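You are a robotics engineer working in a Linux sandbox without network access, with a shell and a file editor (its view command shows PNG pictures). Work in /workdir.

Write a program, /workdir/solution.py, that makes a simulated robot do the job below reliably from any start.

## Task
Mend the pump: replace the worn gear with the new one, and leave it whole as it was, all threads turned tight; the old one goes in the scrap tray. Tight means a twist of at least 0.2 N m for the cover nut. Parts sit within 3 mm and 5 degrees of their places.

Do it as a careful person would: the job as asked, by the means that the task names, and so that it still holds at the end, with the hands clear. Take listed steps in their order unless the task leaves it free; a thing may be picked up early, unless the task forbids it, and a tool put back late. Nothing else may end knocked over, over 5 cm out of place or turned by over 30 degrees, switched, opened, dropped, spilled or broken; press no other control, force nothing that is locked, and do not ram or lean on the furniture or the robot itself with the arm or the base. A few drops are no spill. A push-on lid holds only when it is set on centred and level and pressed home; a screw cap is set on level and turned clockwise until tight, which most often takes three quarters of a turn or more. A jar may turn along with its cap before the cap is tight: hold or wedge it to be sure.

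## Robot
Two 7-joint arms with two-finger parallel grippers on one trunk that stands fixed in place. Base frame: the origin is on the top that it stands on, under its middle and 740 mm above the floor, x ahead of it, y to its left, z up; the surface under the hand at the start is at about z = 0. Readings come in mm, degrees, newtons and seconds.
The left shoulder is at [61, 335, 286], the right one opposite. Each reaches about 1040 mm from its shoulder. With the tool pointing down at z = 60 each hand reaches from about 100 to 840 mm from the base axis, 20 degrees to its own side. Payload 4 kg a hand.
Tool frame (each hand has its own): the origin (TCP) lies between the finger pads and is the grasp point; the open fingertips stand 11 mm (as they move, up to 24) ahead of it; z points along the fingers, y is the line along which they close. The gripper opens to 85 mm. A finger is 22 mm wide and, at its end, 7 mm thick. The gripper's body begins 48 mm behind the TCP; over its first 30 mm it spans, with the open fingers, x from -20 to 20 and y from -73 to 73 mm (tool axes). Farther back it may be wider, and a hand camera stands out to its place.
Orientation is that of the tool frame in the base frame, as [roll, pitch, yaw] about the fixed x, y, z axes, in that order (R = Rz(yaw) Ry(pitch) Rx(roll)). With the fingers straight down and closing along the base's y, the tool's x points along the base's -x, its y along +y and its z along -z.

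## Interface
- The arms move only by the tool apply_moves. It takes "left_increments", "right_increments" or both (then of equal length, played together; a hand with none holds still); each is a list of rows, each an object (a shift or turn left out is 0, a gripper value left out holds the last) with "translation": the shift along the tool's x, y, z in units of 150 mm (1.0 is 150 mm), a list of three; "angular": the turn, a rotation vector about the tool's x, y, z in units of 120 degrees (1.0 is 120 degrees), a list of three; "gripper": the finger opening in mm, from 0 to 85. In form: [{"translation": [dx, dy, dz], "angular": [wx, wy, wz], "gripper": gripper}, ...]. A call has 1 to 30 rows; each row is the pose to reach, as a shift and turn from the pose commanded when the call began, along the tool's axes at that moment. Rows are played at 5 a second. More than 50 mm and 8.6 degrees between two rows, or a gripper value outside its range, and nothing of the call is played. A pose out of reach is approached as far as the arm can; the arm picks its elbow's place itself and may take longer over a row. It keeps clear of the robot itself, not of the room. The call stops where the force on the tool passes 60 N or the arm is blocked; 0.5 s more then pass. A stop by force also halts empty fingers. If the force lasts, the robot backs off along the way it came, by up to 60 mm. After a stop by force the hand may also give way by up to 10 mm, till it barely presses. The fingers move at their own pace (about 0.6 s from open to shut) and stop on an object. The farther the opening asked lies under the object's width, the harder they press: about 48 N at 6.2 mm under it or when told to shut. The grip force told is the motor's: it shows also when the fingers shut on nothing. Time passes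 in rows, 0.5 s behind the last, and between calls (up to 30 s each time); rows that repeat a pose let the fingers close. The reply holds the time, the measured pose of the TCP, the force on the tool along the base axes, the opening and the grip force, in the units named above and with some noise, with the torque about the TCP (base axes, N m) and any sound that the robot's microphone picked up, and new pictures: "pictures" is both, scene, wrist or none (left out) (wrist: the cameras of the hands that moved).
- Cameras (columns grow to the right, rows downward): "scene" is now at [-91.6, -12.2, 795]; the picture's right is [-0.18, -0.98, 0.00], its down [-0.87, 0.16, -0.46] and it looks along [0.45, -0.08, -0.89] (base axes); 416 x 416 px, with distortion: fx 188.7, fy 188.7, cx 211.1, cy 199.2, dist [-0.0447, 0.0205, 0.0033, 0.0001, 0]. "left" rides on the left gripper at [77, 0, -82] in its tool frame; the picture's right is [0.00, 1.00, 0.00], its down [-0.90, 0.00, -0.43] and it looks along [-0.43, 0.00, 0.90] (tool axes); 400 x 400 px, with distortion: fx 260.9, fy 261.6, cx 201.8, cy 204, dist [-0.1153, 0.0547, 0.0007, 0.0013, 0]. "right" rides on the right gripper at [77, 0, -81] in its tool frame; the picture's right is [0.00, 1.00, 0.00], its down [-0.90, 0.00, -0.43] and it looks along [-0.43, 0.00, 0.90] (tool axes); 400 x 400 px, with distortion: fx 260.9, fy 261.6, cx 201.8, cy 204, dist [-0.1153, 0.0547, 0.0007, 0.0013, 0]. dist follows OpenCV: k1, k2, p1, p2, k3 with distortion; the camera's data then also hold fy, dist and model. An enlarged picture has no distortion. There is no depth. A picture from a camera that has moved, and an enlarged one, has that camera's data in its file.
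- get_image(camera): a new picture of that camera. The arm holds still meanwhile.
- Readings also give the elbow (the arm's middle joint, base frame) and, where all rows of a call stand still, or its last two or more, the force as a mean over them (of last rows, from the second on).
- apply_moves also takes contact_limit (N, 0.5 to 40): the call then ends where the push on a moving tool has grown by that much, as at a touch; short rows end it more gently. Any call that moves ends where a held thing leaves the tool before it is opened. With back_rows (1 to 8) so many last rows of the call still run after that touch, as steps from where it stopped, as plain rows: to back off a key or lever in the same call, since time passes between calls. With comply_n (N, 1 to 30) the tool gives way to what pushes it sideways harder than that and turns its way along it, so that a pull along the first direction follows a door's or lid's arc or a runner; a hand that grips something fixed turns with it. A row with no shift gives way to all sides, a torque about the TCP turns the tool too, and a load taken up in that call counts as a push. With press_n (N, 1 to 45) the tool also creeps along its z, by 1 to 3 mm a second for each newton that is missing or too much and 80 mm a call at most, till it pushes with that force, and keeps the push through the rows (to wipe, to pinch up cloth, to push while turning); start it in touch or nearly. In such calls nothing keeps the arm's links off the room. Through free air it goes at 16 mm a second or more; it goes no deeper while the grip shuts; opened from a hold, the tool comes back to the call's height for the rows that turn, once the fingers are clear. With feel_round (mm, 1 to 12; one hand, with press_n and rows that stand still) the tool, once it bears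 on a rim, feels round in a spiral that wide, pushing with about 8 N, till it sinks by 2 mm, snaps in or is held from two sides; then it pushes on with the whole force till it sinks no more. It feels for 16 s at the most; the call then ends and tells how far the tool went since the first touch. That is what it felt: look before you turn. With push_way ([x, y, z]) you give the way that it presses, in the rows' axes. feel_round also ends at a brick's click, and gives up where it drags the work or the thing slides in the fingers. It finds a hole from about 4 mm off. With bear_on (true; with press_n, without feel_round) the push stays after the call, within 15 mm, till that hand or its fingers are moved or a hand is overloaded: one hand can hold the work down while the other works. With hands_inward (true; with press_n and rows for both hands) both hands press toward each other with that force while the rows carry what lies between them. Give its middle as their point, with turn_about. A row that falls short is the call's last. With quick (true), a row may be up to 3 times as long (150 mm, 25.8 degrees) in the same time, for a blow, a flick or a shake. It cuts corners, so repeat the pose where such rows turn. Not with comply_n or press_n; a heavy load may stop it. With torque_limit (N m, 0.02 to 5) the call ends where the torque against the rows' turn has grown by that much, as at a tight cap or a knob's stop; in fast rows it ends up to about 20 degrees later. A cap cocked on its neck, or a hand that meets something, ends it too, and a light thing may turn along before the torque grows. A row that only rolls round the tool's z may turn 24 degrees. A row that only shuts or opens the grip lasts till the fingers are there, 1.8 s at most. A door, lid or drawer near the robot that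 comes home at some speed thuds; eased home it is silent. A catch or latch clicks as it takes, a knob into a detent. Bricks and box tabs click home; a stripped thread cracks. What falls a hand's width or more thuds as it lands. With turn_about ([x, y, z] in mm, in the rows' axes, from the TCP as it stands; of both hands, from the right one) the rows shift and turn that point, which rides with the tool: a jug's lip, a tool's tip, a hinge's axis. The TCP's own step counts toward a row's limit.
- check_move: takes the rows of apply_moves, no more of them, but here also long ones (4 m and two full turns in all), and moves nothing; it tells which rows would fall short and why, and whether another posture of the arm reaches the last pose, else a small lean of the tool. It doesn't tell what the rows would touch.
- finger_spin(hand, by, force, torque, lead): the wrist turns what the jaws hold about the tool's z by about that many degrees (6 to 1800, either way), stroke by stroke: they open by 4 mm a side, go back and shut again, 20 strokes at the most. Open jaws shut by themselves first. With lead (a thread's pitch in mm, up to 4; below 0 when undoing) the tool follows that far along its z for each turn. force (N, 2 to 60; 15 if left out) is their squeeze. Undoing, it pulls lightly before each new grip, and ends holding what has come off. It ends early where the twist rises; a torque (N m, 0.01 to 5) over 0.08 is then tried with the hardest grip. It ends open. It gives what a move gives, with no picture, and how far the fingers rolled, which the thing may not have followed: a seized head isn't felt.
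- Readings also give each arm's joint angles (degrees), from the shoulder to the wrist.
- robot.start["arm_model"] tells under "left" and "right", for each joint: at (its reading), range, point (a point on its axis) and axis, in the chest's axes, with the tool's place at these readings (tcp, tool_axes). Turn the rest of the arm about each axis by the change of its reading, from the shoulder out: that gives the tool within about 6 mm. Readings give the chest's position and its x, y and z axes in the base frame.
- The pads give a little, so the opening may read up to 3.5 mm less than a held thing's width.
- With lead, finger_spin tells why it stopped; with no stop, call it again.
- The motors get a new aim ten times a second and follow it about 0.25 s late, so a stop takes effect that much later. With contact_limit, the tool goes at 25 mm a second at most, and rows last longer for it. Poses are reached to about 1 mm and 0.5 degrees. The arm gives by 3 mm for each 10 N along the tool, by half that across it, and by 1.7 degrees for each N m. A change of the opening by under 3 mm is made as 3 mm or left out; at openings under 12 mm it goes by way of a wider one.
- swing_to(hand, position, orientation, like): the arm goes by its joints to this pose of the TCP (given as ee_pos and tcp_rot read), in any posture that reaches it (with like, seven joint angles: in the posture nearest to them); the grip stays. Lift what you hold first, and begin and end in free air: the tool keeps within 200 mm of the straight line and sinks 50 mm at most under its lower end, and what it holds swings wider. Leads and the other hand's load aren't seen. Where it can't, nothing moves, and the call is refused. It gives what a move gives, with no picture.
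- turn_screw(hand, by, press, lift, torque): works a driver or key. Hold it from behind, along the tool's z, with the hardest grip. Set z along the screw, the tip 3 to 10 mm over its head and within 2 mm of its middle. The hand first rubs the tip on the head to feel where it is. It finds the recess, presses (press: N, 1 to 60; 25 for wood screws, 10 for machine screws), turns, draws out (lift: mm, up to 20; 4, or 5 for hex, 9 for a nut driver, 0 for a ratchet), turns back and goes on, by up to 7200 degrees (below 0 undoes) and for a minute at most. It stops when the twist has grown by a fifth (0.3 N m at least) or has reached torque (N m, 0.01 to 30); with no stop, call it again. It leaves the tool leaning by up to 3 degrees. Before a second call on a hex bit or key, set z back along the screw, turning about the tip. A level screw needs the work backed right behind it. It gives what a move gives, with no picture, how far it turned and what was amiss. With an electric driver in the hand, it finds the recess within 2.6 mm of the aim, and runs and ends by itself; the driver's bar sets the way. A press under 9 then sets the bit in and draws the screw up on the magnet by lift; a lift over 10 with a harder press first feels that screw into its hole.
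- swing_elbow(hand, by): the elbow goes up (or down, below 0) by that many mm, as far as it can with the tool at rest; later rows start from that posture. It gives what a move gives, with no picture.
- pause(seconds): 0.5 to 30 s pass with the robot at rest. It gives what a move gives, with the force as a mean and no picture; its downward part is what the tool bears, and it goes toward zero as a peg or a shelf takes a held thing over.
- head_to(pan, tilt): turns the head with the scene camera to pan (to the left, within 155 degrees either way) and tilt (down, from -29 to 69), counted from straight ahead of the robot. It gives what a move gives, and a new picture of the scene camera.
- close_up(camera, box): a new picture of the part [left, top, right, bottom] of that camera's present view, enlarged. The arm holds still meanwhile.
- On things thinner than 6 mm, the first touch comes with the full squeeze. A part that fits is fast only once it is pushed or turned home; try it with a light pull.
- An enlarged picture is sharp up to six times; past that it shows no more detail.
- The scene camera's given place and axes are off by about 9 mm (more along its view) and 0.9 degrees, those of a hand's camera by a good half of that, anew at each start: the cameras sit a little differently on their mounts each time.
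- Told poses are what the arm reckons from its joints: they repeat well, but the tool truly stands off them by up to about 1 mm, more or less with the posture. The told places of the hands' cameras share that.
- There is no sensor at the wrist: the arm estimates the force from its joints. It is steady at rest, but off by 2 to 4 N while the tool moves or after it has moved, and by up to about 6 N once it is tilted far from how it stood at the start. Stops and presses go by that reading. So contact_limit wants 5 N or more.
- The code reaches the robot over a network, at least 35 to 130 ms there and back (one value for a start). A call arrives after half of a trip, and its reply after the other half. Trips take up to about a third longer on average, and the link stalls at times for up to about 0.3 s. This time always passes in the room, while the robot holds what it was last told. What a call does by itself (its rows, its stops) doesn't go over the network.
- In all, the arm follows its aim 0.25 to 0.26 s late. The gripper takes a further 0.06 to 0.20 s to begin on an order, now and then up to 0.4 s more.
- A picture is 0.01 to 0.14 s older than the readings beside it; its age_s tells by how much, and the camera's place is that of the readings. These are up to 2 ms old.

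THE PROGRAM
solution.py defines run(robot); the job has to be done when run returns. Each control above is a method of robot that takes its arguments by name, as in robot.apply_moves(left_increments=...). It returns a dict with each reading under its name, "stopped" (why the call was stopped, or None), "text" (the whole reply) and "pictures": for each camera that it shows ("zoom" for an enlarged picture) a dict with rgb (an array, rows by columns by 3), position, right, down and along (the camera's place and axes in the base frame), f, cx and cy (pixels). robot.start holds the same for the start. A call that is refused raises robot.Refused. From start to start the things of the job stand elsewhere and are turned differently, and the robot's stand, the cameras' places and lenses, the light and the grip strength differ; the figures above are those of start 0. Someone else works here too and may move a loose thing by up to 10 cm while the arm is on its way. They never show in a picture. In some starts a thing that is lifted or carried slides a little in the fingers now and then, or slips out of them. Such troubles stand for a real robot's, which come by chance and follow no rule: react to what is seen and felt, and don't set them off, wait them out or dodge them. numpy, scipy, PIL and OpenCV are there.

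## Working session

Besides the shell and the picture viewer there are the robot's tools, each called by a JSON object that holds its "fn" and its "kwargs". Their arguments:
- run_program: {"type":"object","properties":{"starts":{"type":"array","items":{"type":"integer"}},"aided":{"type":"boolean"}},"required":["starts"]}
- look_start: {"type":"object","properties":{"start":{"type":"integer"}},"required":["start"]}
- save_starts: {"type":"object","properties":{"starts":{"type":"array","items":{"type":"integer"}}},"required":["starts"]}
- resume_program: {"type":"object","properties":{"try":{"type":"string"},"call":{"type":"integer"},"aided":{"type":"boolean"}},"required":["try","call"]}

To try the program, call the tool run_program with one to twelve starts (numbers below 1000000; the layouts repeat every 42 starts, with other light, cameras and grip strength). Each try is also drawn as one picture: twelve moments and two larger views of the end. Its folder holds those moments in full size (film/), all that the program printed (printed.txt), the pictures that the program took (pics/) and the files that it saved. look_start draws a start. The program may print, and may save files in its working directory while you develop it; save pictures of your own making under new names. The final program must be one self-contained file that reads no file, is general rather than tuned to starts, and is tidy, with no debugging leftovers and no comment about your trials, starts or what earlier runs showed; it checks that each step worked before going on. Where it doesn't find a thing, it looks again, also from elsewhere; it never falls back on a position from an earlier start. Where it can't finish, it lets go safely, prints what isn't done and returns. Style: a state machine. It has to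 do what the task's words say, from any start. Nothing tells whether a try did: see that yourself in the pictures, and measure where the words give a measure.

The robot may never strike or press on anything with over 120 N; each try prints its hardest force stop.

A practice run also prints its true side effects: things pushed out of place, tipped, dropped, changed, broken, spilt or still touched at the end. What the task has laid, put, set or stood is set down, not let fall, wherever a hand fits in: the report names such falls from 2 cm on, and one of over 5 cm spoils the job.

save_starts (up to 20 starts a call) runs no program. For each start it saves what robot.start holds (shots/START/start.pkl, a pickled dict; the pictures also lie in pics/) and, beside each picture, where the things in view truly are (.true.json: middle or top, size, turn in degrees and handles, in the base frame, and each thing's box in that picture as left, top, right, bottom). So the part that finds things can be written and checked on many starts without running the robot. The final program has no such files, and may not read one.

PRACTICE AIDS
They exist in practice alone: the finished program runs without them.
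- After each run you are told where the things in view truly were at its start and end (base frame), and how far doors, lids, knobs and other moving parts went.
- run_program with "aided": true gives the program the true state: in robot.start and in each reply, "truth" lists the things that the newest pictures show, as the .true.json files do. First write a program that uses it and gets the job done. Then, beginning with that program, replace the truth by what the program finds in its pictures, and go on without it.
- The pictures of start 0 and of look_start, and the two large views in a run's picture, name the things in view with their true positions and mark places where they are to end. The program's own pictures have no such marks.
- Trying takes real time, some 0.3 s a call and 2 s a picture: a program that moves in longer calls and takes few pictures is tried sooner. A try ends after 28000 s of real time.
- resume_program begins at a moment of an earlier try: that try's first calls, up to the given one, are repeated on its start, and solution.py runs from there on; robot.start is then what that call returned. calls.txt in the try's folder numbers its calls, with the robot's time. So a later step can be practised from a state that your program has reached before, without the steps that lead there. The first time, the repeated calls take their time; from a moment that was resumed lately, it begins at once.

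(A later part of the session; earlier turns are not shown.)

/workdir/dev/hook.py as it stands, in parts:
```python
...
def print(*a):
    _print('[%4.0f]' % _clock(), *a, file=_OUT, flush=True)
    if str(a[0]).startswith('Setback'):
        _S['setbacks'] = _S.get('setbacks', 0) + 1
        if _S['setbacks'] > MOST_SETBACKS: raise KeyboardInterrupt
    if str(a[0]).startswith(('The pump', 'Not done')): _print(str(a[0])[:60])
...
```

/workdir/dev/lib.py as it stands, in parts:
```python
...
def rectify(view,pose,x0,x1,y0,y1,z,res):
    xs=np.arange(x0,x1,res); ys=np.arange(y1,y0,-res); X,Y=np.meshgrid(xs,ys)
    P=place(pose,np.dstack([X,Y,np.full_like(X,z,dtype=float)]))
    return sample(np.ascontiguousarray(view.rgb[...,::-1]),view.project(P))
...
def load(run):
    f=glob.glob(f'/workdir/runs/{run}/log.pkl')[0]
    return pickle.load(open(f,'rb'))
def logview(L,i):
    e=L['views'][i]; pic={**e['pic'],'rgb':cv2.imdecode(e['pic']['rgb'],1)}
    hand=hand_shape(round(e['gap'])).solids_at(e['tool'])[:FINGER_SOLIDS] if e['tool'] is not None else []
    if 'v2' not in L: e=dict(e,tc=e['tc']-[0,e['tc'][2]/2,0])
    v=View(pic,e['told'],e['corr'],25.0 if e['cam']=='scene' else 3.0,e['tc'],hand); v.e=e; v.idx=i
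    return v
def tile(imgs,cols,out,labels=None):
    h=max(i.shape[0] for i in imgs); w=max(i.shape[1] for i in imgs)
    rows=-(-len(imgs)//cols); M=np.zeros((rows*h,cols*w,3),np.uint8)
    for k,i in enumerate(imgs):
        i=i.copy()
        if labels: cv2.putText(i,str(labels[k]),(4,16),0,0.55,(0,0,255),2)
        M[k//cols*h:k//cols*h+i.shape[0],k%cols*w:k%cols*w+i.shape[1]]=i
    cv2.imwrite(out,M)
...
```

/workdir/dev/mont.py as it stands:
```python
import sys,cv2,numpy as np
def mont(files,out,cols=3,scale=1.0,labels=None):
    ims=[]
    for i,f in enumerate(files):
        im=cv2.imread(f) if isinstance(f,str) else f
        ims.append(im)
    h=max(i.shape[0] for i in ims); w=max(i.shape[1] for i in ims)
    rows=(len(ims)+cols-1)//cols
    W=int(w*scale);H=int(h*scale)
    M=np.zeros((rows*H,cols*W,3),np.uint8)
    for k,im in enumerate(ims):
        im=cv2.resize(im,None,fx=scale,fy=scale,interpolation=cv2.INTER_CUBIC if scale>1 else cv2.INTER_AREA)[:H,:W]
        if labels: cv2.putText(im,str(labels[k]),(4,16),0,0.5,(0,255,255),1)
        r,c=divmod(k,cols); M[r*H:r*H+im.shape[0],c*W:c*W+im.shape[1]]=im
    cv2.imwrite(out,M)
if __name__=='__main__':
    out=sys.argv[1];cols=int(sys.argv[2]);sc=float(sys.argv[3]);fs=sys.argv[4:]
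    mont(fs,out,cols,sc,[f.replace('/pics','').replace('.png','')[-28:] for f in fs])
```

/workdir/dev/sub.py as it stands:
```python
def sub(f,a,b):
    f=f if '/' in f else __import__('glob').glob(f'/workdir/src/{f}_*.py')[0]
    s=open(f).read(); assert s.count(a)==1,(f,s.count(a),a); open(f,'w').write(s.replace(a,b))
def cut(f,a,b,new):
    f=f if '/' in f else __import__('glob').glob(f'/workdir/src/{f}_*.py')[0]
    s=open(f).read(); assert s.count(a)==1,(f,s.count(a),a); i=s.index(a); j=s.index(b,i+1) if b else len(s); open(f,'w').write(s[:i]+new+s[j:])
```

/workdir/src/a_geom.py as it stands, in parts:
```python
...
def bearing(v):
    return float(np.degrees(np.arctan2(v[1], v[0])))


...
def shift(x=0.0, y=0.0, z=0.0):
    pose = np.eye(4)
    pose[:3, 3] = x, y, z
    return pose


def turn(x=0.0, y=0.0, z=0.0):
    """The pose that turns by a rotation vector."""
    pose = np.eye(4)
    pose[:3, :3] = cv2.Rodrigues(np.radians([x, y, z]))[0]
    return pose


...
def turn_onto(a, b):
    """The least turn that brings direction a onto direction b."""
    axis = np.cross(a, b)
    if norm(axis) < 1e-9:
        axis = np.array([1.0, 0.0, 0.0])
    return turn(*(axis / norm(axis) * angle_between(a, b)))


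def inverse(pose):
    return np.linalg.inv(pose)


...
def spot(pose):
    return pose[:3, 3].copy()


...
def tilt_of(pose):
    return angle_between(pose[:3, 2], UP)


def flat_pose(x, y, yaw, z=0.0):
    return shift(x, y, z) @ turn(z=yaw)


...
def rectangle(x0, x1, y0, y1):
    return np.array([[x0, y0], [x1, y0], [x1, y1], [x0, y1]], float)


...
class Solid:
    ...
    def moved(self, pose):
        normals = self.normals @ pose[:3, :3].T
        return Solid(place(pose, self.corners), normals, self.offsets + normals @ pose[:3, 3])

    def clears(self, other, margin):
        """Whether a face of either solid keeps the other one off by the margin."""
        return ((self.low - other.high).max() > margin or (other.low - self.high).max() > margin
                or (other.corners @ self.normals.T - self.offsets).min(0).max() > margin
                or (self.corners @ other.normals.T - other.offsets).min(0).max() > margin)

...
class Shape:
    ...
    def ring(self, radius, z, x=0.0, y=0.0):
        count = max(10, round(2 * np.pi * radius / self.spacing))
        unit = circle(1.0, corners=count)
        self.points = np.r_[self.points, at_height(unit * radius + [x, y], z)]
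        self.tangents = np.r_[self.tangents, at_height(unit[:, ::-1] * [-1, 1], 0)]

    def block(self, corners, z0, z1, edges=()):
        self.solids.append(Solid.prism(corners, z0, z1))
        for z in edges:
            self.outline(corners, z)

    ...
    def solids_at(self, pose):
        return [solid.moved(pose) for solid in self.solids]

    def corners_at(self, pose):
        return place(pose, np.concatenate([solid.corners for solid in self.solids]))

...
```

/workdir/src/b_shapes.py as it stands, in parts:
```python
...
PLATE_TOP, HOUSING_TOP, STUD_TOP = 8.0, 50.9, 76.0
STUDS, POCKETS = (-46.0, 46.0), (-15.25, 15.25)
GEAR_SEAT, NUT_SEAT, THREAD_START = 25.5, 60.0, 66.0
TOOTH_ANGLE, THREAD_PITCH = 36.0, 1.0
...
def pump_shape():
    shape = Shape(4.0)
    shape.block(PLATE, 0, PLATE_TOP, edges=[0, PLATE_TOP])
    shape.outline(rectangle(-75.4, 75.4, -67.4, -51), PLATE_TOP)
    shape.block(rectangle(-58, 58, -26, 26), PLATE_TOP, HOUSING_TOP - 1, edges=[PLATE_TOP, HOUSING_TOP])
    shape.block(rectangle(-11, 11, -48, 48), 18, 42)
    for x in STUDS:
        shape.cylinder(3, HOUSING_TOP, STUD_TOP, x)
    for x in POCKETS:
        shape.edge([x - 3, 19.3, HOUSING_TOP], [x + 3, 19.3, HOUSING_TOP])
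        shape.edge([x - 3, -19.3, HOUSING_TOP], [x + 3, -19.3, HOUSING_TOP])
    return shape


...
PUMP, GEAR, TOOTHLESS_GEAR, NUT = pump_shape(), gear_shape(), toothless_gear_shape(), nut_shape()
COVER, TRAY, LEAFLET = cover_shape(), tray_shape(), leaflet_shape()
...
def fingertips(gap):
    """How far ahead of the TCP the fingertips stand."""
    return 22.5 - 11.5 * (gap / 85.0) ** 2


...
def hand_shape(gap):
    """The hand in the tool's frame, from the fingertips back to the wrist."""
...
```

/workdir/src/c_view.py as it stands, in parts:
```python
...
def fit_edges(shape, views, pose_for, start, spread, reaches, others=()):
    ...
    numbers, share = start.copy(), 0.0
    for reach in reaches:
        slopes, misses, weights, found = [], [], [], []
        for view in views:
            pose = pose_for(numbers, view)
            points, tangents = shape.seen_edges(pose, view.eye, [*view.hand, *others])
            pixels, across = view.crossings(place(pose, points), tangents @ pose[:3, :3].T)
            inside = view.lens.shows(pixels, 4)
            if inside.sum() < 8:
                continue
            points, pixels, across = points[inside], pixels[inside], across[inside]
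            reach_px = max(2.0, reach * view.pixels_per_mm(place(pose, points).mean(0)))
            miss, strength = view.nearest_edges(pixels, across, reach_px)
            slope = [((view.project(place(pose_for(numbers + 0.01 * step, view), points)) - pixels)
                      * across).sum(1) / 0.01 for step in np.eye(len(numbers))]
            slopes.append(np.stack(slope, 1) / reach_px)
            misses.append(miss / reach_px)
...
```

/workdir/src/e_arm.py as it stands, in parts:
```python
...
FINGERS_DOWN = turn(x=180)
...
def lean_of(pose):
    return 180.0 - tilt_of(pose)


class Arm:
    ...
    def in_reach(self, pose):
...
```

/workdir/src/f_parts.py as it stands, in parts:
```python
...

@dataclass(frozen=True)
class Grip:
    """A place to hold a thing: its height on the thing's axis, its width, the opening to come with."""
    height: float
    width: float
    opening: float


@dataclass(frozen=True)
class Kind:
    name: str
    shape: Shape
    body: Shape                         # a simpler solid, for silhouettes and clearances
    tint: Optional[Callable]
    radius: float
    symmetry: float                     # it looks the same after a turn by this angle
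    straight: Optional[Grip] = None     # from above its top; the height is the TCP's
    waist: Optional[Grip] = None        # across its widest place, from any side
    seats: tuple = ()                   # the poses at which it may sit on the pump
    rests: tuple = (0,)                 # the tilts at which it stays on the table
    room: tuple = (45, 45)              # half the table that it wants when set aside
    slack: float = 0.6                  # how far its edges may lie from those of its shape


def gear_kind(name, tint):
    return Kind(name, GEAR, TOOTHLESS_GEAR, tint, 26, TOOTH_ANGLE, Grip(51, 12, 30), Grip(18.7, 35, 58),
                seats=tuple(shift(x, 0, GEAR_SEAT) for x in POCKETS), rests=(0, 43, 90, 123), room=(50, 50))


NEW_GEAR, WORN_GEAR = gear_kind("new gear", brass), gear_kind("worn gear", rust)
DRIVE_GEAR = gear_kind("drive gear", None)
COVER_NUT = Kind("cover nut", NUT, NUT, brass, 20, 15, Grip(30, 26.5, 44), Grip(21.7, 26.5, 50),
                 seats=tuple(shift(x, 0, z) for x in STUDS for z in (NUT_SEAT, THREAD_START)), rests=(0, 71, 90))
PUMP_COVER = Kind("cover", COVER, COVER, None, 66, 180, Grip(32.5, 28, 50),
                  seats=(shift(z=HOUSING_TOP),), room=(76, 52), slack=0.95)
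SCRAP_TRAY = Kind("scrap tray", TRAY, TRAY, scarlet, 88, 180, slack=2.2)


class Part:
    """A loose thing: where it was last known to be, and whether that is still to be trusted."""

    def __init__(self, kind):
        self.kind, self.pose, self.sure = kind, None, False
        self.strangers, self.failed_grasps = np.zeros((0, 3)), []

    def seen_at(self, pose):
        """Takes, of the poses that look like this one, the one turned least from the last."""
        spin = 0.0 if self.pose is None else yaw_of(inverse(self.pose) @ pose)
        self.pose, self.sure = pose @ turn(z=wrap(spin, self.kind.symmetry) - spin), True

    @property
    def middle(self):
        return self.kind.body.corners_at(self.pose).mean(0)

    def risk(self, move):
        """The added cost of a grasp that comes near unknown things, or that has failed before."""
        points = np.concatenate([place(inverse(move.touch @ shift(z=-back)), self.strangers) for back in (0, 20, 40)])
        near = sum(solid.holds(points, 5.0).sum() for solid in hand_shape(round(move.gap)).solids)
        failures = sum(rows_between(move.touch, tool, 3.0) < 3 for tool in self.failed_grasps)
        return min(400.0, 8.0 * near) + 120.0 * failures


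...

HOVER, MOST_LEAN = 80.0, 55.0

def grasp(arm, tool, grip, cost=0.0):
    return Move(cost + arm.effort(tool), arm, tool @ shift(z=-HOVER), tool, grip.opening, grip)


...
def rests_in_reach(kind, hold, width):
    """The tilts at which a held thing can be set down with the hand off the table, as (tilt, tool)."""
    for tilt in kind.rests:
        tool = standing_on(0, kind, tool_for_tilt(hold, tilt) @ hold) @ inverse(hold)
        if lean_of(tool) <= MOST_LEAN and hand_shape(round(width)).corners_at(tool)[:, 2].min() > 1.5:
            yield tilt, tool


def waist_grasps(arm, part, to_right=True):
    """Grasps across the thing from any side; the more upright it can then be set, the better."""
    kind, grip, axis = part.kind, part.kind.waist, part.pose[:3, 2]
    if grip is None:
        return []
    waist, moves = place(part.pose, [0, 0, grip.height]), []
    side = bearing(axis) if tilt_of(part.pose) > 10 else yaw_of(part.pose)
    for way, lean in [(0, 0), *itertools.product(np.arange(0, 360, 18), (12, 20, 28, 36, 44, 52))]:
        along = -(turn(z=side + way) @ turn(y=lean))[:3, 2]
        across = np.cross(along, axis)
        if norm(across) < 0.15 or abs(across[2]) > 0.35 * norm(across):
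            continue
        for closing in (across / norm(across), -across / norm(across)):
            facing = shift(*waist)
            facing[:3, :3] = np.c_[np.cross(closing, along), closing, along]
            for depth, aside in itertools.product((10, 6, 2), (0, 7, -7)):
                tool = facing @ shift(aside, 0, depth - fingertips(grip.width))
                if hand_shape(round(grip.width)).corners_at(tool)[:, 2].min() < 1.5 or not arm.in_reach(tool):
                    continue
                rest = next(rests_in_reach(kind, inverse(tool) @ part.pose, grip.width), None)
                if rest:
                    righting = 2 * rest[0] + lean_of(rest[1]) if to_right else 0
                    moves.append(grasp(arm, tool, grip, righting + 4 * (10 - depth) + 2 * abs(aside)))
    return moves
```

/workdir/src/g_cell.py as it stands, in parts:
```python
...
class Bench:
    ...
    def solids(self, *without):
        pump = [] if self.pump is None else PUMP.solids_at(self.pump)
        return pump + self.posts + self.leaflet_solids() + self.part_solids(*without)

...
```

```bash
cd /workdir; grep -h check_move runs/0{19,20}_*/log.txt | cut -c1-200 | head -40; sed -n '/FIT_COVER/,$p' runs/021_start25/log.txt | head -12 | cut -c1-200
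```

```text
[  23]    check_move: row 10, 11, 12 (row 10: the arm would meet the other arm; short by 11.0 mm and 7.0 degrees; no clear posture reaches the last pose from here; it does 
[ 354]    check_move: row 9, 10 (row 9: the arm would meet the other arm; short by 25.0 mm and 2.0 degrees; another posture of the arm reaches the last pose)
[ 363]    check_move: row 2, 3, 4, 5 (row 2: the arm would meet the other arm; short by 4.0 mm and 1.0 degrees; no clear posture reaches the last pose from here; it does wi
[  44]    check_move: row 3, 4, 5, 6 (row 3: the arm would meet the other arm; short by 7.0 mm and 1.0 degrees; no clear posture reaches the last pose from here; it does wi
[  23]    check_move: row 9, 10, 11, 12 (row 9: the arm would meet the other arm; short by 11.0 mm and 7.0 degrees; no clear posture reaches the last pose from here; it doe
[ 331]    check_move: row 9, 10 (row 9: the arm would meet the other arm; short by 33.0 mm and 3.0 degrees; another posture of the arm reaches the last pose)
[ 340]    check_move: row 4, 5, 6, 7 (row 4: the arm would meet the other arm; short by 17.0 mm and 8.0 degrees; no clear posture reaches the last pose from here; it does w
[ 420]    check_move: row 4, 5, 6 (row 4: the arm would meet the other arm; short by 4.0 mm and 0.0 degrees; no clear posture reaches the last pose from here; it does with 
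[  24]    check_move: row 10, 11, 12 (row 10: the arm would meet the other arm; short by 5.0 mm and 4.0 degrees; no clear posture reaches the last pose from here; it does w
[ 313]    check_move: row 1, 2, 3, 4 (row 1: the arm would meet the other arm; short by 12.0 mm and 0.0 degrees; no clear posture reaches the last pose from here; it does w
[ 342]    check_move: row 2, 3, 4, 5, 6, 7 (row 2: the arm would meet the other arm; short by 14.0 mm and 6.0 degrees; no clear posture reaches the last pose from here; it 
[ 354]    check_move: row 4, 5, 6, 7 (row 4: the arm would meet the other arm; short by 4.0 mm and 3.0 degrees; no clear posture reaches the last pose from here; it does wi
[  43]    check_move: row 25, 26, 27 (row 25: the arm would meet the other arm; short by 15.0 mm and 1.0 degrees; no clear posture reaches the last pose from here; it does 
[  25]    check_move: row 10, 11, 12 (row 10: the arm would meet the other arm; short by 5.0 mm and 4.0 degrees; no clear posture reaches the last pose from here; it does w
[  47]    check_move: row 24, 25, 26 (row 24: the arm would meet the other arm; short by 25.0 mm and 3.0 degrees; no clear posture reaches the last pose from here; it does 
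[ 360]    check_move: row 18, 19, 20, 21, 22, 23, 24 (row 18: the arm would meet the other arm; short by 13.0 mm and 7.0 degrees; no clear posture reaches the last pose fro
[ 365]    check_move: row 7, 8, 9, 10, 11, 12, 13, 14, 15, 16, 17, 18, 19, 20, 21 (row 7: the arm would meet the other arm; short by 6.0 mm and 7.0 degrees; no clear postur
[ 383]    check_move: row 10, 11 (row 10: the arm would meet the other arm; short by 18.0 mm and 5.0 degrees; another posture of the arm reaches the last pose)
[ 387]    check_move: row 6, 7 (row 6: the arm would meet the other arm; short by 11.0 mm and 7.0 degrees; another posture of the arm reaches the last pose)
[ 349]    check_move: row 17, 19, 20 (row 17: the arm would meet the robot's body; short by 9.0 mm and 7.0 degrees; another posture of the arm reaches the last pose)
[  41]    check_move: row 16 (row 16: joint 1, 7 at its end (1 is at the shoulder); short by 81.0 mm and 1.0 degrees; another posture of the arm reaches the last pose)
[ 320]    check_move: row 2, 3, 4, 5, 6 (row 2: joint 1 at its end (1 is at the shoulder); short by 11.0 mm and 5.0 degrees; another posture of the arm reaches the last pos
[ 386]    check_move: row 1, 2, 3, 4, 5, 6, 7, 8 (row 1: joint 1 at its end (1 is at the shoulder); short by 14.0 mm and 7.0 degrees; another posture of the arm reaches the
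[ 395]    check_move: row 4, 5, 6, 7, 8, 9 (row 4: joint 1 at its end (1 is at the shoulder); short by 7.0 mm and 3.0 degrees; another posture of the arm reaches the last p
[ 670]    check_move: row 7, 8 (row 7: joint 1, 6 at its end (1 is at the shoulder); short by 8.0 mm and 3.0 degrees; another posture of the arm reaches the last pose)
[ 545] FIT_COVER 0 call 382
[ 550]   check cover [106] 0.81 [383.3  65.1   0. ] y-90.1 t0.0 err [ 0.3 -0.9  0. ] dyaw -0.1 ttilt 0
[ 555] Setback while putting the cover on: the fingers shut at 0 mm, not at 28 mm.
[ 568]   measure cover [463.1  36.8  10. ] True [109, 111] 0.69 [463.7  35.9  -0. ] y-92.2 t0.0 err [-0.3 -1.1 -0. ] dyaw -0.2 ttilt 0
[ 572]   check cover [113] 0.74 [465.3  35.2   0. ] y-92.2 t0.0 err [ 1.3 -1.8  0. ] dyaw -0.2 ttilt 0
[ 579]   take cover ('right', 'lean 0 gap 28.2') 2
[ 581]   TEST DROP cover [294.  130.8  96.9]
[ 584] Setback while putting the cover on: the cover left the fingers.
[ 596]   measure cover [263.4 139.9  60. ] True [116, 118] 0.67 [262.9 139.6  42.6] y-90.0 t0.5 err [-178.2   17.5   42.6] dyaw 27.0 ttilt 180
[ 604]   check cover [120] 0.75 [263.5 140.2  42.6] y-90.0 t0.0 err [-177.5   18.2   42.6] dyaw 27.0 ttilt 180
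[ 608] Setback while putting the cover on: the fingers shut at 0 mm, not at 28 mm.
[ 621]   measure cover [263.4 140.3  60. ] True [123, 125] 1.00 [268.7 143.3   0. ] y-90.1 t0.0 err [-172.3   21.3    0. ] dyaw 26.9 ttilt 180
```

```bash
cd /workdir; python3 - <<'E'
import pickle,numpy as np
np.set_printoptions(precision=0,suppress=True,linewidth=200)
for k in range(42):
    s=pickle.load(open(f'shots/{k}/start.pkl','rb'))
    print(k,np.array(s['right_joint angles']),np.array(s['right_elbow']),np.array(s['right_ee_pos']),'|',np.array(s['left_joint angles']),np.array(s['left_elbow']),np.array(s['left_ee_pos']))
E
grep -n "check_move\|Setback\|^\[ *[0-9]*\] [A-Z]" runs/020_start9/log.txt | cut -c1-200
```

```text
0 [ 42.  16.  -1.  80.   0.  84. 137.] [ 149. -258.  691.] [373. -41. 349.] | [  15.   14.   40.   98.   -9.   71. -153.] [163. 310. 693.] [430. 440. 281.]
1 [-34.  34. -71.  90.  32.  79. 140.] [ 245. -464.  639.] [ 477. -260.  275.] | [ 25.  24. -16.  65.   6.  92. 141.] [216. 265. 671.] [456.  62. 374.]
2 [ 46.  18.   2.  78.  -1.  84. 136.] [ 156. -237.  685.] [375. -14. 341.] | [  15.   30.   58.   78.  -25.   86. -139.] [269. 281. 648.] [508. 483. 313.]
3 [ 18.  26. -24.  82.  11.  74. 137.] [ 237. -279.  664.] [455. -69. 270.] | [-53.  25. -81.  84.  24.  92. 154.] [154. 471. 671.] [434. 328. 376.]
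4 [-11.  17. -46.  84.  12.  84. 145.] [ 174. -359.  690.] [ 426. -173.  347.] | [  7.  23. -34.  83.  13.  78. 138.] [223. 317. 674.] [447. 107. 297.]
5 [-44.  39. -86.  92.  39.  86. 136.] [ 237. -518.  619.] [ 457. -294.  291.] | [  2.  25. -41.  83.  16.  78. 136.] [232. 329. 670.] [447. 109. 299.]
6 [ 36.  17.  -8.  84.   2.  79. 135.] [ 159. -264.  689.] [374. -42. 322.] | [   5.   13.   26.   82.   -6.   86. -159.] [157. 328. 695.] [451. 435. 362.]
7 [-44.  31. -82.  84.  30.  91. 145.] [ 202. -484.  651.] [ 455. -297.  349.] | [ 16.  36. -26.  59.  15.  89. 142.] [295. 270. 630.] [539.  72. 315.]
8 [ 21.  23. -18.  80.   7.  78. 141.] [ 216. -277.  673.] [453. -80. 299.] | [-49.  25. -76.  86.  24.  88. 153.] [166. 466. 670.] [442. 316. 349.]
9 [  38.   29.   67.   88.  -27.   80. -148.] [ 233. -209.  650.] [ 500. -366.  286.] | [ 20.  22. -20.  68.   7.  91. 142.] [210. 281. 676.] [453.  81. 374.]
10 [ -20.   25.   22.   82.  -10.   74. -137.] [ 230. -397.  665.] [ 456. -598.  269.] | [ 46.  35.   5.  45.  -3. 100. 138.] [232. 163. 632.] [457. -50. 378.]
11 [-17.  32. -55.  83.  26.  79. 141.] [ 268. -402.  644.] [ 504. -203.  275.] | [-39.  28. -86.  91.  28.  88. 132.] [200. 457. 662.] [405. 218. 341.]
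12 [ 48.  24.  -0.  82.   0.  74. 132.] [ 179. -206.  670.] [376.  23. 271.] | [  15.   25.   58.   78.  -21.   88. -139.] [241. 291. 664.] [483. 493. 343.]
13 [   9.   26.   49.   79.  -20.   83. -141.] [ 249. -308.  661.] [ 494. -501.  311.] | [ 36.  28.  -4.  56.   2.  96. 140.] [223. 218. 657.] [460.  12. 378.]
14 [ 43.  18.  -2.  78.   0.  84. 136.] [ 156. -248.  687.] [375. -24. 348.] | [  22.   20.   43.   86.  -14.   79. -158.] [203. 280. 678.] [492. 389. 309.]
15 [ 45.  21.  -1.  86.   0.  73. 134.] [ 172. -226.  678.] [377.  -6. 276.] | [  -8.    8.   30.   94.   -4.   78. -142.] [123. 345. 702.] [369. 530. 329.]
16 [ 44.  18.   0.  75.  -0.  87. 136.] [ 156. -244.  686.] [376. -20. 362.] | [  25.   27.   51.   80.  -21.   83. -155.] [241. 255. 658.] [526. 382. 308.]
17 [ -4.  19. -42.  81.  12.  85. 143.] [ 190. -346.  686.] [ 434. -150.  350.] | [-38.  26. -68.  86.  24.  84. 149.] [197. 449. 666.] [464. 284. 328.]
18 [ -5.  17. -41.  83.  11.  84. 144.] [ 181. -347.  689.] [ 432. -160.  348.] | [  1.  16. -29.  90.   8.  76. 148.] [171. 334. 692.] [428. 168. 308.]
19 [-47.  40. -89.  94.  40.  86. 135.] [ 232. -531.  613.] [ 449. -305.  285.] | [ 15.  35. -26.  60.  14.  88. 143.] [291. 276. 634.] [537.  81. 314.]
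20 [-38.  19. -75.  88.  18.  88. 142.] [ 158. -419.  685.] [ 403. -221.  365.] | [ 12.  35. -28.  68.  16.  81. 142.] [296. 287. 632.] [536.  90. 275.]
21 [ -6.  19. -44.  85.  13.  81. 142.] [ 193. -351.  685.] [ 433. -154.  329.] | [ -3.  16. -36.  88.  10.  79. 147.] [174. 342. 691.] [428. 168. 321.]
22 [   1.    6.   28.   97.   -3.   78. -152.] [ 106. -336.  704.] [ 380. -474.  327.] | [ 44.  32.   7.  52.  -4.  97. 141.] [221. 179. 644.] [460. -23. 371.]
23 [114. -30.  72. 103.  28.  87. 134.] [ 152. -511.  654.] [ 365. -280.  332.] | [ 25.  13. -18.  83.   4.  85. 136.] [148. 295. 696.] [369.  73. 359.]
24 [-19.  31. -56.  82.  26.  80. 142.] [ 259. -406.  649.] [ 500. -211.  288.] | [-17.  29. -51.  84.  23.  77. 145.] [251. 397. 655.] [499. 215. 278.]
25 [ 50.  21.   4.  71.  -1.  88. 134.] [ 164. -216.  677.] [376.  16. 355.] | [  28.   20.   62.   98.  -19.   73. -141.] [198. 268. 678.] [437. 449. 276.]
26 [-24.  39. -65.  81.  35.  82. 139.] [ 294. -445.  616.] [ 527. -237.  269.] | [ -1.  19. -38.  84.  12.  81. 142.] [195. 338. 684.] [436. 143. 324.]
27 [  20.   22.   56.   80.  -18.   87. -145.] [ 218. -282.  673.] [ 478. -458.  344.] | [ 14.  36. -29.  62.  16.  86. 141.] [298. 278. 629.] [538.  76. 300.]
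28 [ -9.  19. -45.  87.  13.  80. 143.] [ 187. -357.  686.] [ 429. -164.  322.] | [-22.  21. -42.  92.  14.  73. 158.] [192. 391. 681.] [470. 274. 280.]
29 [ -16.   28.   29.   76.  -14.   79. -135.] [ 252. -392.  655.] [ 473. -607.  284.] | [ 45.  33.   6.  50.  -3.  97. 140.] [225. 173. 640.] [459. -34. 368.]
30 [   2.    8.   34.   96.   -5.   78. -147.] [ 123. -335.  702.] [ 386. -494.  324.] | [ 46.  37.   4.  41.  -2. 102. 136.] [238. 150. 622.] [455. -68. 378.]
31 [ 35.  16.  -9.  86.   2.  78. 136.] [ 156. -269.  691.] [373. -49. 318.] | [  42.   30.   79.   94.  -30.   81. -139.] [228. 195. 648.] [467. 393. 286.]
32 [ 46.  24.  -2.  84.   1.  73. 132.] [ 181. -214.  672.] [376.  14. 269.] | [  10.   18.   37.   76.  -10.   90. -155.] [191. 313. 685.] [478. 441. 374.]
33 [ 28.  12. -14.  81.   3.  87. 138.] [ 139. -294.  697.] [368. -79. 371.] | [  32.   23.   65.   78.  -21.   92. -150.] [207. 247. 671.] [482. 401. 371.]
34 [-40.  33. -80.  86.  32.  88. 141.] [ 225. -482.  642.] [ 466. -280.  324.] | [ 10.  24. -30.  85.  12.  74. 139.] [225. 308. 672.] [449. 103. 279.]
35 [ 24.  23. -16.  66.   6.  92. 141.] [ 213. -267.  673.] [455. -66. 372.] | [   3.   12.   25.   82.   -5.   87. -158.] [153. 330. 696.] [448. 439. 368.]
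36 [ 40.  18.  -6.  85.   2.  77. 135.] [ 164. -251.  686.] [375. -28. 307.] | [  30.   15.   67.   95.  -14.   80. -141.] [163. 281. 691.] [407. 470. 323.]
37 [ 46.  21.  -0.  85.   0.  74. 134.] [ 171. -225.  678.] [375.  -4. 280.] | [  28.   11.   50.   91.   -9.   82. -157.] [141. 296. 698.] [430. 410. 341.]
38 [110. -32.  64. 100.  28.  94. 133.] [ 143. -532.  645.] [ 350. -297.  362.] | [ 27.  13. -17.  84.   4.  83. 136.] [147. 292. 696.] [369.  72. 349.]
39 [  31.   29.   67.   83.  -27.   85. -145.] [ 245. -229.  650.] [ 504. -404.  312.] | [ 14.  35. -29.  57.  16.  92. 142.] [295. 278. 631.] [538.  79. 332.]
40 [ 35.  16.  -9.  87.   2.  77. 136.] [ 158. -268.  690.] [372. -49. 310.] | [  28.   22.   52.   84.  -17.   83. -156.] [209. 262. 674.] [495. 385. 322.]
41 [ 45.  21.  -1.  85.   0.  74. 134.] [ 170. -228.  679.] [376.  -5. 286.] | [ -18.   29.   28.   74.  -13.   80. -135.] [256. 399. 652.] [481. 612. 287.]
1:[   0] SURVEY 0 call None
3:[  16] MEASURE_PUMP 0 call 11
5:[  29] FIND_NEW_GEAR 0 call 23
7:[  41] UNDO_NUT 0 call 37
8:[  41]    check_move: row 16 (row 16: joint 1, 7 at its end (1 is at the shoulder); short by 81.0 mm and 1.0 degrees; another posture of the arm reaches the last pose)
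11:[ 161] PARK_NUT 0 call 78
15:[ 170] UNDO_NUT 1 call 89
18:[ 284] PARK_NUT 1 call 130
22:[ 293] PARK_COVER 0 call 141
28:[ 315] LOOK_INSIDE 0 call 161
29:[ 317] SCRAP_WORN_GEAR 0 call 165
30:[ 320]    check_move: row 2, 3, 4, 5, 6 (row 2: joint 1 at its end (1 is at the shoulder); short by 11.0 mm and 5.0 degrees; another posture of the arm reaches the last pos
37:[ 348] FIT_NEW_GEAR 0 call 206
44:[ 368] FIT_COVER 0 call 229
46:[ 375] Setback while putting the cover on: the fingers shut at 0 mm, not at 28 mm.
47:[ 386]    check_move: row 1, 2, 3, 4, 5, 6, 7, 8 (row 1: joint 1 at its end (1 is at the shoulder); short by 14.0 mm and 7.0 degrees; another posture of the arm reaches the
51:[ 395]    check_move: row 4, 5, 6, 7, 8, 9 (row 4: joint 1 at its end (1 is at the shoulder); short by 7.0 mm and 3.0 degrees; another posture of the arm reaches the last p
65:[ 459] START_NUT 0 call 318
71:[ 473] TIGHTEN_NUT 0 call 336
77:[ 618] START_NUT 1 call 387
81:[ 629] Setback while putting the cover nuts on: the cover nut left the fingers.
91:[ 670]    check_move: row 7, 8 (row 7: joint 1, 6 at its end (1 is at the shoulder); short by 8.0 mm and 3.0 degrees; another posture of the arm reaches the last pose)
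101:[ 706] TIGHTEN_NUT 1 call 482
107:[ 850] INSPECT 0 call 531
109:[ 854] The pump is mended.
```

```bash
cd /workdir; cp -r src /tmp/src_021; cat dev/t17.py; cat dev/fake.py | head -60; python3 - <<'E'
exec(open('dev/lib.py').read())
L=load('021_start25')
for i in (158,160):
    v=logview(L,i); t=[t for t in v.e['truth'] if t['name']=='pump cover'][0]; print(t)
    pose=flat_pose(*t['centre'][:2],t['yaw'])
    cv2.imwrite(f'/tmp/r{i}.png',rectify(v,pose,-70,70,-40,40,22,0.125))
tile([cv2.imread(f'/tmp/r{i}.png') for i in (158,160)],1,'/tmp/a.png')
E
```

```text
# replay two-view measures and strangers
exec(open('/workdir/dev/lib.py').read())
import time
imgs=[]
for s in sys.argv[1:]:
    L=load(s); seen=set()
    for f in L['fits']:
        if len(f[1])!=2 or tuple(f[1]) in seen: continue
        seen.add(tuple(f[1])); vs=[logview(L,i) for i in f[1]]; b=fakebench(vs[-1].e); part=b.parts[f[0]]
        b.posts=[Solid.prism(circle(48,61,y,8),0,340) for y in (335,-335)]+[Solid.prism(circle(45,corners=8),0,400)]
        t=time.time()
        pose,m=b.pose_in(part,vs,b.likeliest_point(vs[1],vs[1].on_level(vs[1].lens.size/2,15)))
        n=''
        if m>.55:
            part.pose=pose; wide=[logview(L,i-1) for i in f[1]]; P=strangers(wide,part.middle,part.kind.radius,b.solids()); n=len(P)
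            if n>10:
                for v in wide:
                    im=v.rgb[...,::-1].copy()
                    for u in v.project(P): cv2.circle(im,tuple(int(x) for x in u),1,(0,255,0),-1)
                    imgs.append(cv2.resize(im,None,fx=.6,fy=.6))
        print(s[4:],part.kind.name,f[1],'%.2f>%.2f'%(f[4][1],m),terr(part.kind,pose,vs[-1].e['truth']),n,'%.1fs'%(time.time()-t),flush=True)
tile(imgs[:36],6,'dev/m.png')
import pickle,sys,time
sys.path.insert(0,'/workdir')
import solution as S
import numpy as np
from scipy.spatial.transform import Rotation
import cv2
class Fake:
    class Refused(Exception): pass
    def __init__(s,n):
        s.start=pickle.load(open(f'/workdir/shots/{n}/start.pkl','rb')); s.r=dict(s.start)
    def rep(s,**k):
        d={a:b for a,b in s.r.items() if a!='pictures'}; d.update(stopped=None,text='',pictures={}); d.update(k); return d
    def apply_moves(s,**k):
        for side in('left','right'):
            rows=k.get(side+'_increments')
            if rows:
                P=S.shift(*s.r[side+'_ee_pos']); P[:3,:3]=Rotation.from_euler('xyz',s.r[side+'_tcp_rot'],degrees=True).as_matrix()
                prev=np.eye(4)
                for r in rows:
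                    st=S.shift(*(np.array(r['translation'])*150))@S.turn(*(np.array(r['angular'])*120))
                    d=np.linalg.inv(prev)@st; assert S.norm(d[:3,3])<=50 and (S.norm(S.turn_of(d))<=8.6 or S.norm(S.turn_of(d)[:2])<.01),(d,); prev=st
                    if 'gripper' in r: s.r[side+'_finger_gap']=r['gripper']
                P=P@st; s.r[side+'_ee_pos']=P[:3,3].tolist(); s.r[side+'_tcp_rot']=Rotation.from_matrix(P[:3,:3]).as_euler('xyz',degrees=True).tolist()
                s.r['clock']+=len(rows)/5+.5
                print(side,len(rows),np.round(P[:3,3]),np.round(s.r[side+'_tcp_rot']))
        return s.rep()
    def check_move(s,**k): return s.rep()
    def head_to(s,**k): return s.rep()
    def pause(s,**k): return s.rep()
    def get_image(s,camera): return s.rep(pictures={camera:s.start['pictures'][camera]})
    def close_up(s,camera,box):
        p=dict(s.start['pictures'][camera]); l,t,r,b=box; n=p['rgb'].shape[0]; k=n/(r-l)
        p['rgb']=cv2.resize(p['rgb'][t:b,l:r],(n,n),interpolation=cv2.INTER_CUBIC); p['f']*=k; p['fy']*=k; p['cx']=(p['cx']-l+.5)*k-.5; p['cy']=(p['cy']-t+.5)*k-.5
        return s.rep(pictures={'zoom':p})
import os; os.chdir('/tmp')
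S.run(Fake(int(sys.argv[1])))
{'name': 'pump cover', 'centre': [441.0, 122.0, 11.0], 'size': [116.0, 52.0, 22.0], 'yaw': -117.0, 'tilt': 180, 'foot_top_z': [0.0, 22.0]}
{'name': 'pump cover', 'centre': [441.0, 122.0, 11.0], 'size': [116.0, 52.0, 22.0], 'yaw': -117.0, 'tilt': 180, 'foot_top_z': [0.0, 22.0]}
```

View /tmp/a.png

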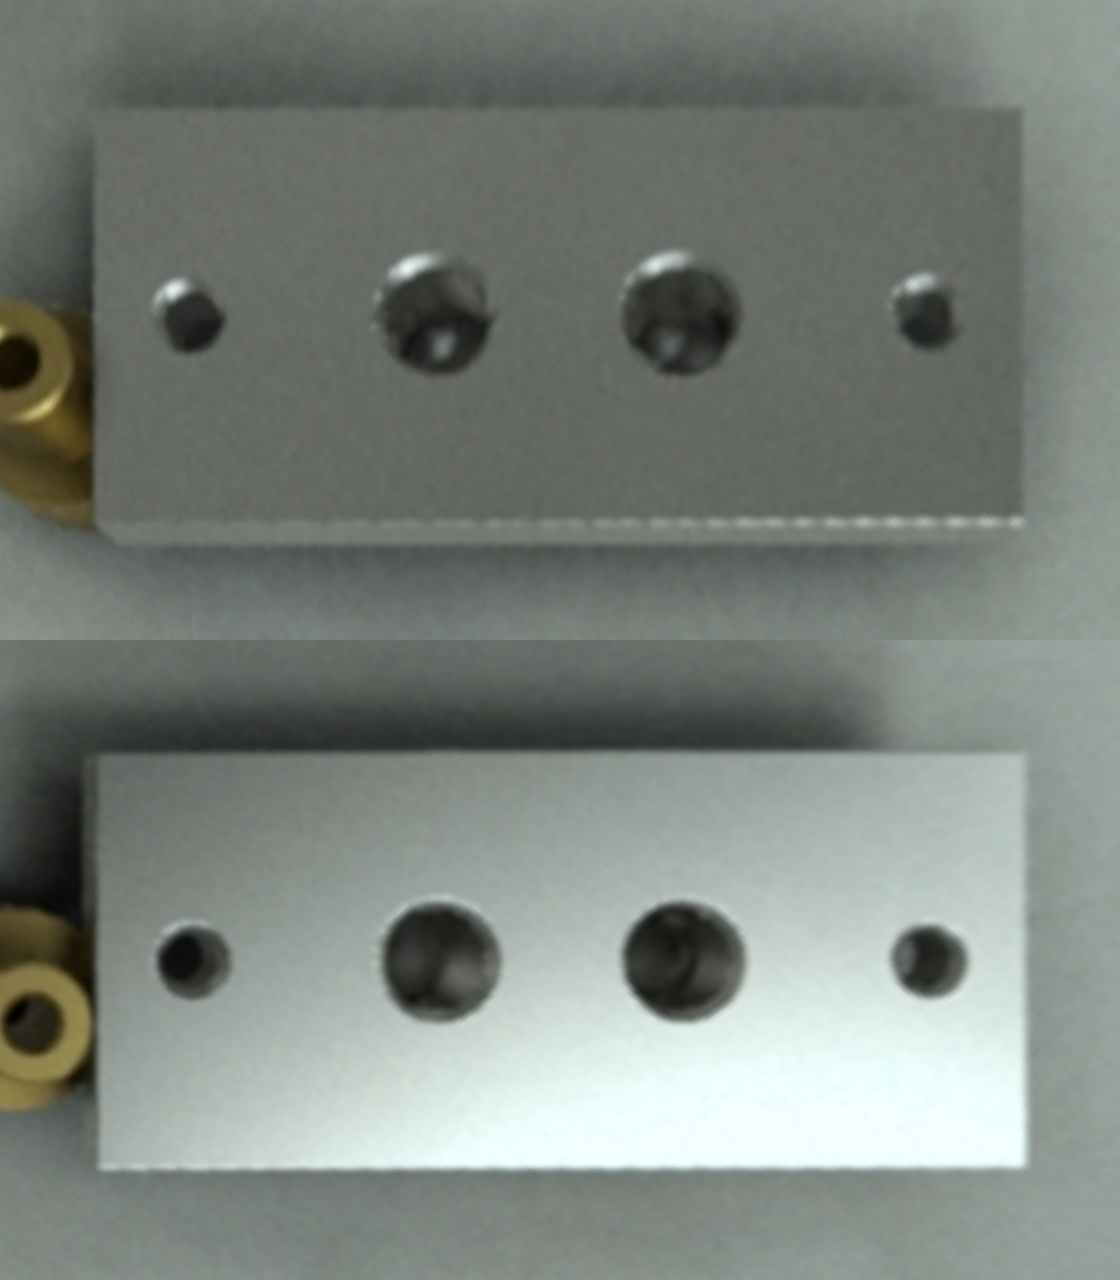

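```bash
cd /workdir; python3 - <<'E'
exec(open('dev/sub.py').read())
sub('b','''    for x in STUDS:
        shape.ring(3.4, 9.1, x)
    return shape''','''    shape.block(rectangle(-25, 25, -10, 10), 20, 22)
    for stud, pocket in zip(STUDS, POCKETS):
        shape.ring(3.4, 9.1, stud)
        shape.ring(4.7, 0, stud)
        shape.ring(7.5, 0, pocket)
    return shape''')
sub('c','if inside.sum() < 8:','if inside.sum() < 24:')
# grips
cut('f','@dataclass(frozen=True)\nclass Grip','class Part:','''@dataclass(frozen=True)
class Grip:
    """A place to hold a thing: its height in the thing's frame, its width, the opening to come with."""
    height: float
    width: float
    opening: float
    aside: float = 0.0                  # how far off the thing's axis it lies
    spin: float = 0.0                   # how far the fingers' line is turned from the thing's y


@dataclass(frozen=True)
class Kind:
    name: str
    shape: Shape
    body: Shape                         # a simpler solid, for silhouettes and clearances
    tint: Optional[Callable]
    radius: float
    symmetry: float                     # it looks the same after a turn by this angle
    straight: Optional[Grip] = None     # from above its top; the height is the TCP's
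    waists: tuple = ()                  # grips that may come from any side
    seats: tuple = ()                   # the poses at which it may sit on the pump
    rests: tuple = (0,)                 # the tilts at which it may be let go on the table
    room: tuple = (45, 45)              # half the table that it wants when set aside
    slack: float = 0.6                  # how far its edges may lie from those of its shape

    @property
    def is_round(self):
        return self.symmetry < 180


def gear_kind(name, tint):
    return Kind(name, GEAR, TOOTHLESS_GEAR, tint, 26, TOOTH_ANGLE, Grip(51, 12, 30), (Grip(18.7, 35, 58),),
                seats=tuple(shift(x, 0, GEAR_SEAT) for x in POCKETS), rests=(0, 43, 90, 123), room=(50, 50))


NEW_GEAR, WORN_GEAR = gear_kind("new gear", brass), gear_kind("worn gear", rust)
DRIVE_GEAR = gear_kind("drive gear", None)
COVER_NUT = Kind("cover nut", NUT, NUT, brass, 20, 15, Grip(30, 26.5, 44), (Grip(21.7, 26.5, 50), Grip(4, 14.6, 40)),
                 seats=tuple(shift(x, 0, z) for x in STUDS for z in (NUT_SEAT, THREAD_START)), rests=(0, 71, 90))
PUMP_COVER = Kind("cover", COVER, COVER, None, 66, 180, Grip(32.5, 28, 50),
                  (Grip(4.5, 52, 74, aside=44), Grip(17, 28, 50), Grip(17, 58, 80, spin=90)),
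                  seats=(shift(z=HOUSING_TOP),), rests=(0, 60, 72), room=(76, 52), slack=0.95)
SCRAP_TRAY = Kind("scrap tray", TRAY, TRAY, scarlet, 88, 180, slack=2.2)


''')
sub('f','HOVER, MOST_LEAN = 80.0, 55.0','HOVER, MOST_LEAN = 80.0, 61.0\nPITCHES = (0, *(sign * pitch for pitch in range(12, 61, 8) for sign in (1, -1)))')
cut('f','def waist_grasps',None,'''def pinches(part, grip):
    """Upright frames of the tool at the places of a grip where the fingers' line is nearly level."""
    spins = grip.spin + np.array([0, 180])
    if part.kind.is_round:
        spins = np.arange(0, 180, 18) + bearing(part.pose[2, :3]) * (10 < tilt_of(part.pose) < 170)
    for spin, sign in itertools.product(spins, (1, -1)):
        frame = part.pose @ turn(z=spin) @ shift(grip.aside, 0, grip.height)
        closing = sign * frame[:3, 1]
        if abs(closing[2]) < 0.35:
            level = turn(z=bearing(closing) + 90) @ FINGERS_DOWN
            yield shift(*spot(frame)) @ turn_onto(level[:3, 1], closing) @ level


def waist_grasps(arm, part, to_right=True):
    """Grasps across the thing from any side; the more upright it can then be set, the better."""
    kind, body, moves = part.kind, part.kind.body.solids_at(part.pose), []
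    for grip in kind.waists:
        hand, pads = hand_shape(round(grip.width)), hand_shape(round(grip.width) + 2).solids[:2]
        for pinch, pitch, depth, aside in itertools.product(pinches(part, grip), PITCHES, (10, 6, 2), (0, 7, -7)):
            tool = pinch @ turn(y=pitch) @ shift(aside, 0, depth - fingertips(grip.width))
            if (hand.corners_at(tool)[:, 2].min() < 1.5 or not arm.in_reach(tool)
                    or not all(pad.moved(tool).clears(solid, 0.0) for pad in pads for solid in body)):
                continue
            rest = next(rests_in_reach(kind, inverse(tool) @ part.pose, grip.width), None)
            if rest:
                righting = 2 * rest[0] + lean_of(rest[1]) if to_right else 0
                moves.append(grasp(arm, tool, grip, righting + 4 * (10 - depth) + 2 * abs(aside)))
    return moves
''')
E
grep -n "waist" src/*.py
```

```text
src/f_parts.py:26:    waists: tuple = ()                  # grips that may come from any side
src/f_parts.py:140:def waist_grasps(arm, part, to_right=True):
src/f_parts.py:143:    for grip in kind.waists:
src/g_cell.py:311:        if kind.waist:
src/g_cell.py:395:        waist = [0, 0, move.grip.height]
src/g_cell.py:396:        touch = shift(*(place(part.pose, waist) - place(before, waist))) @ move.touch
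src/g_cell.py:450:        waist = [] if self.is_seated(part) else waist_grasps(arm, part, to_right)
src/g_cell.py:451:        for move in waist:
src/g_cell.py:453:        return straight + waist
```

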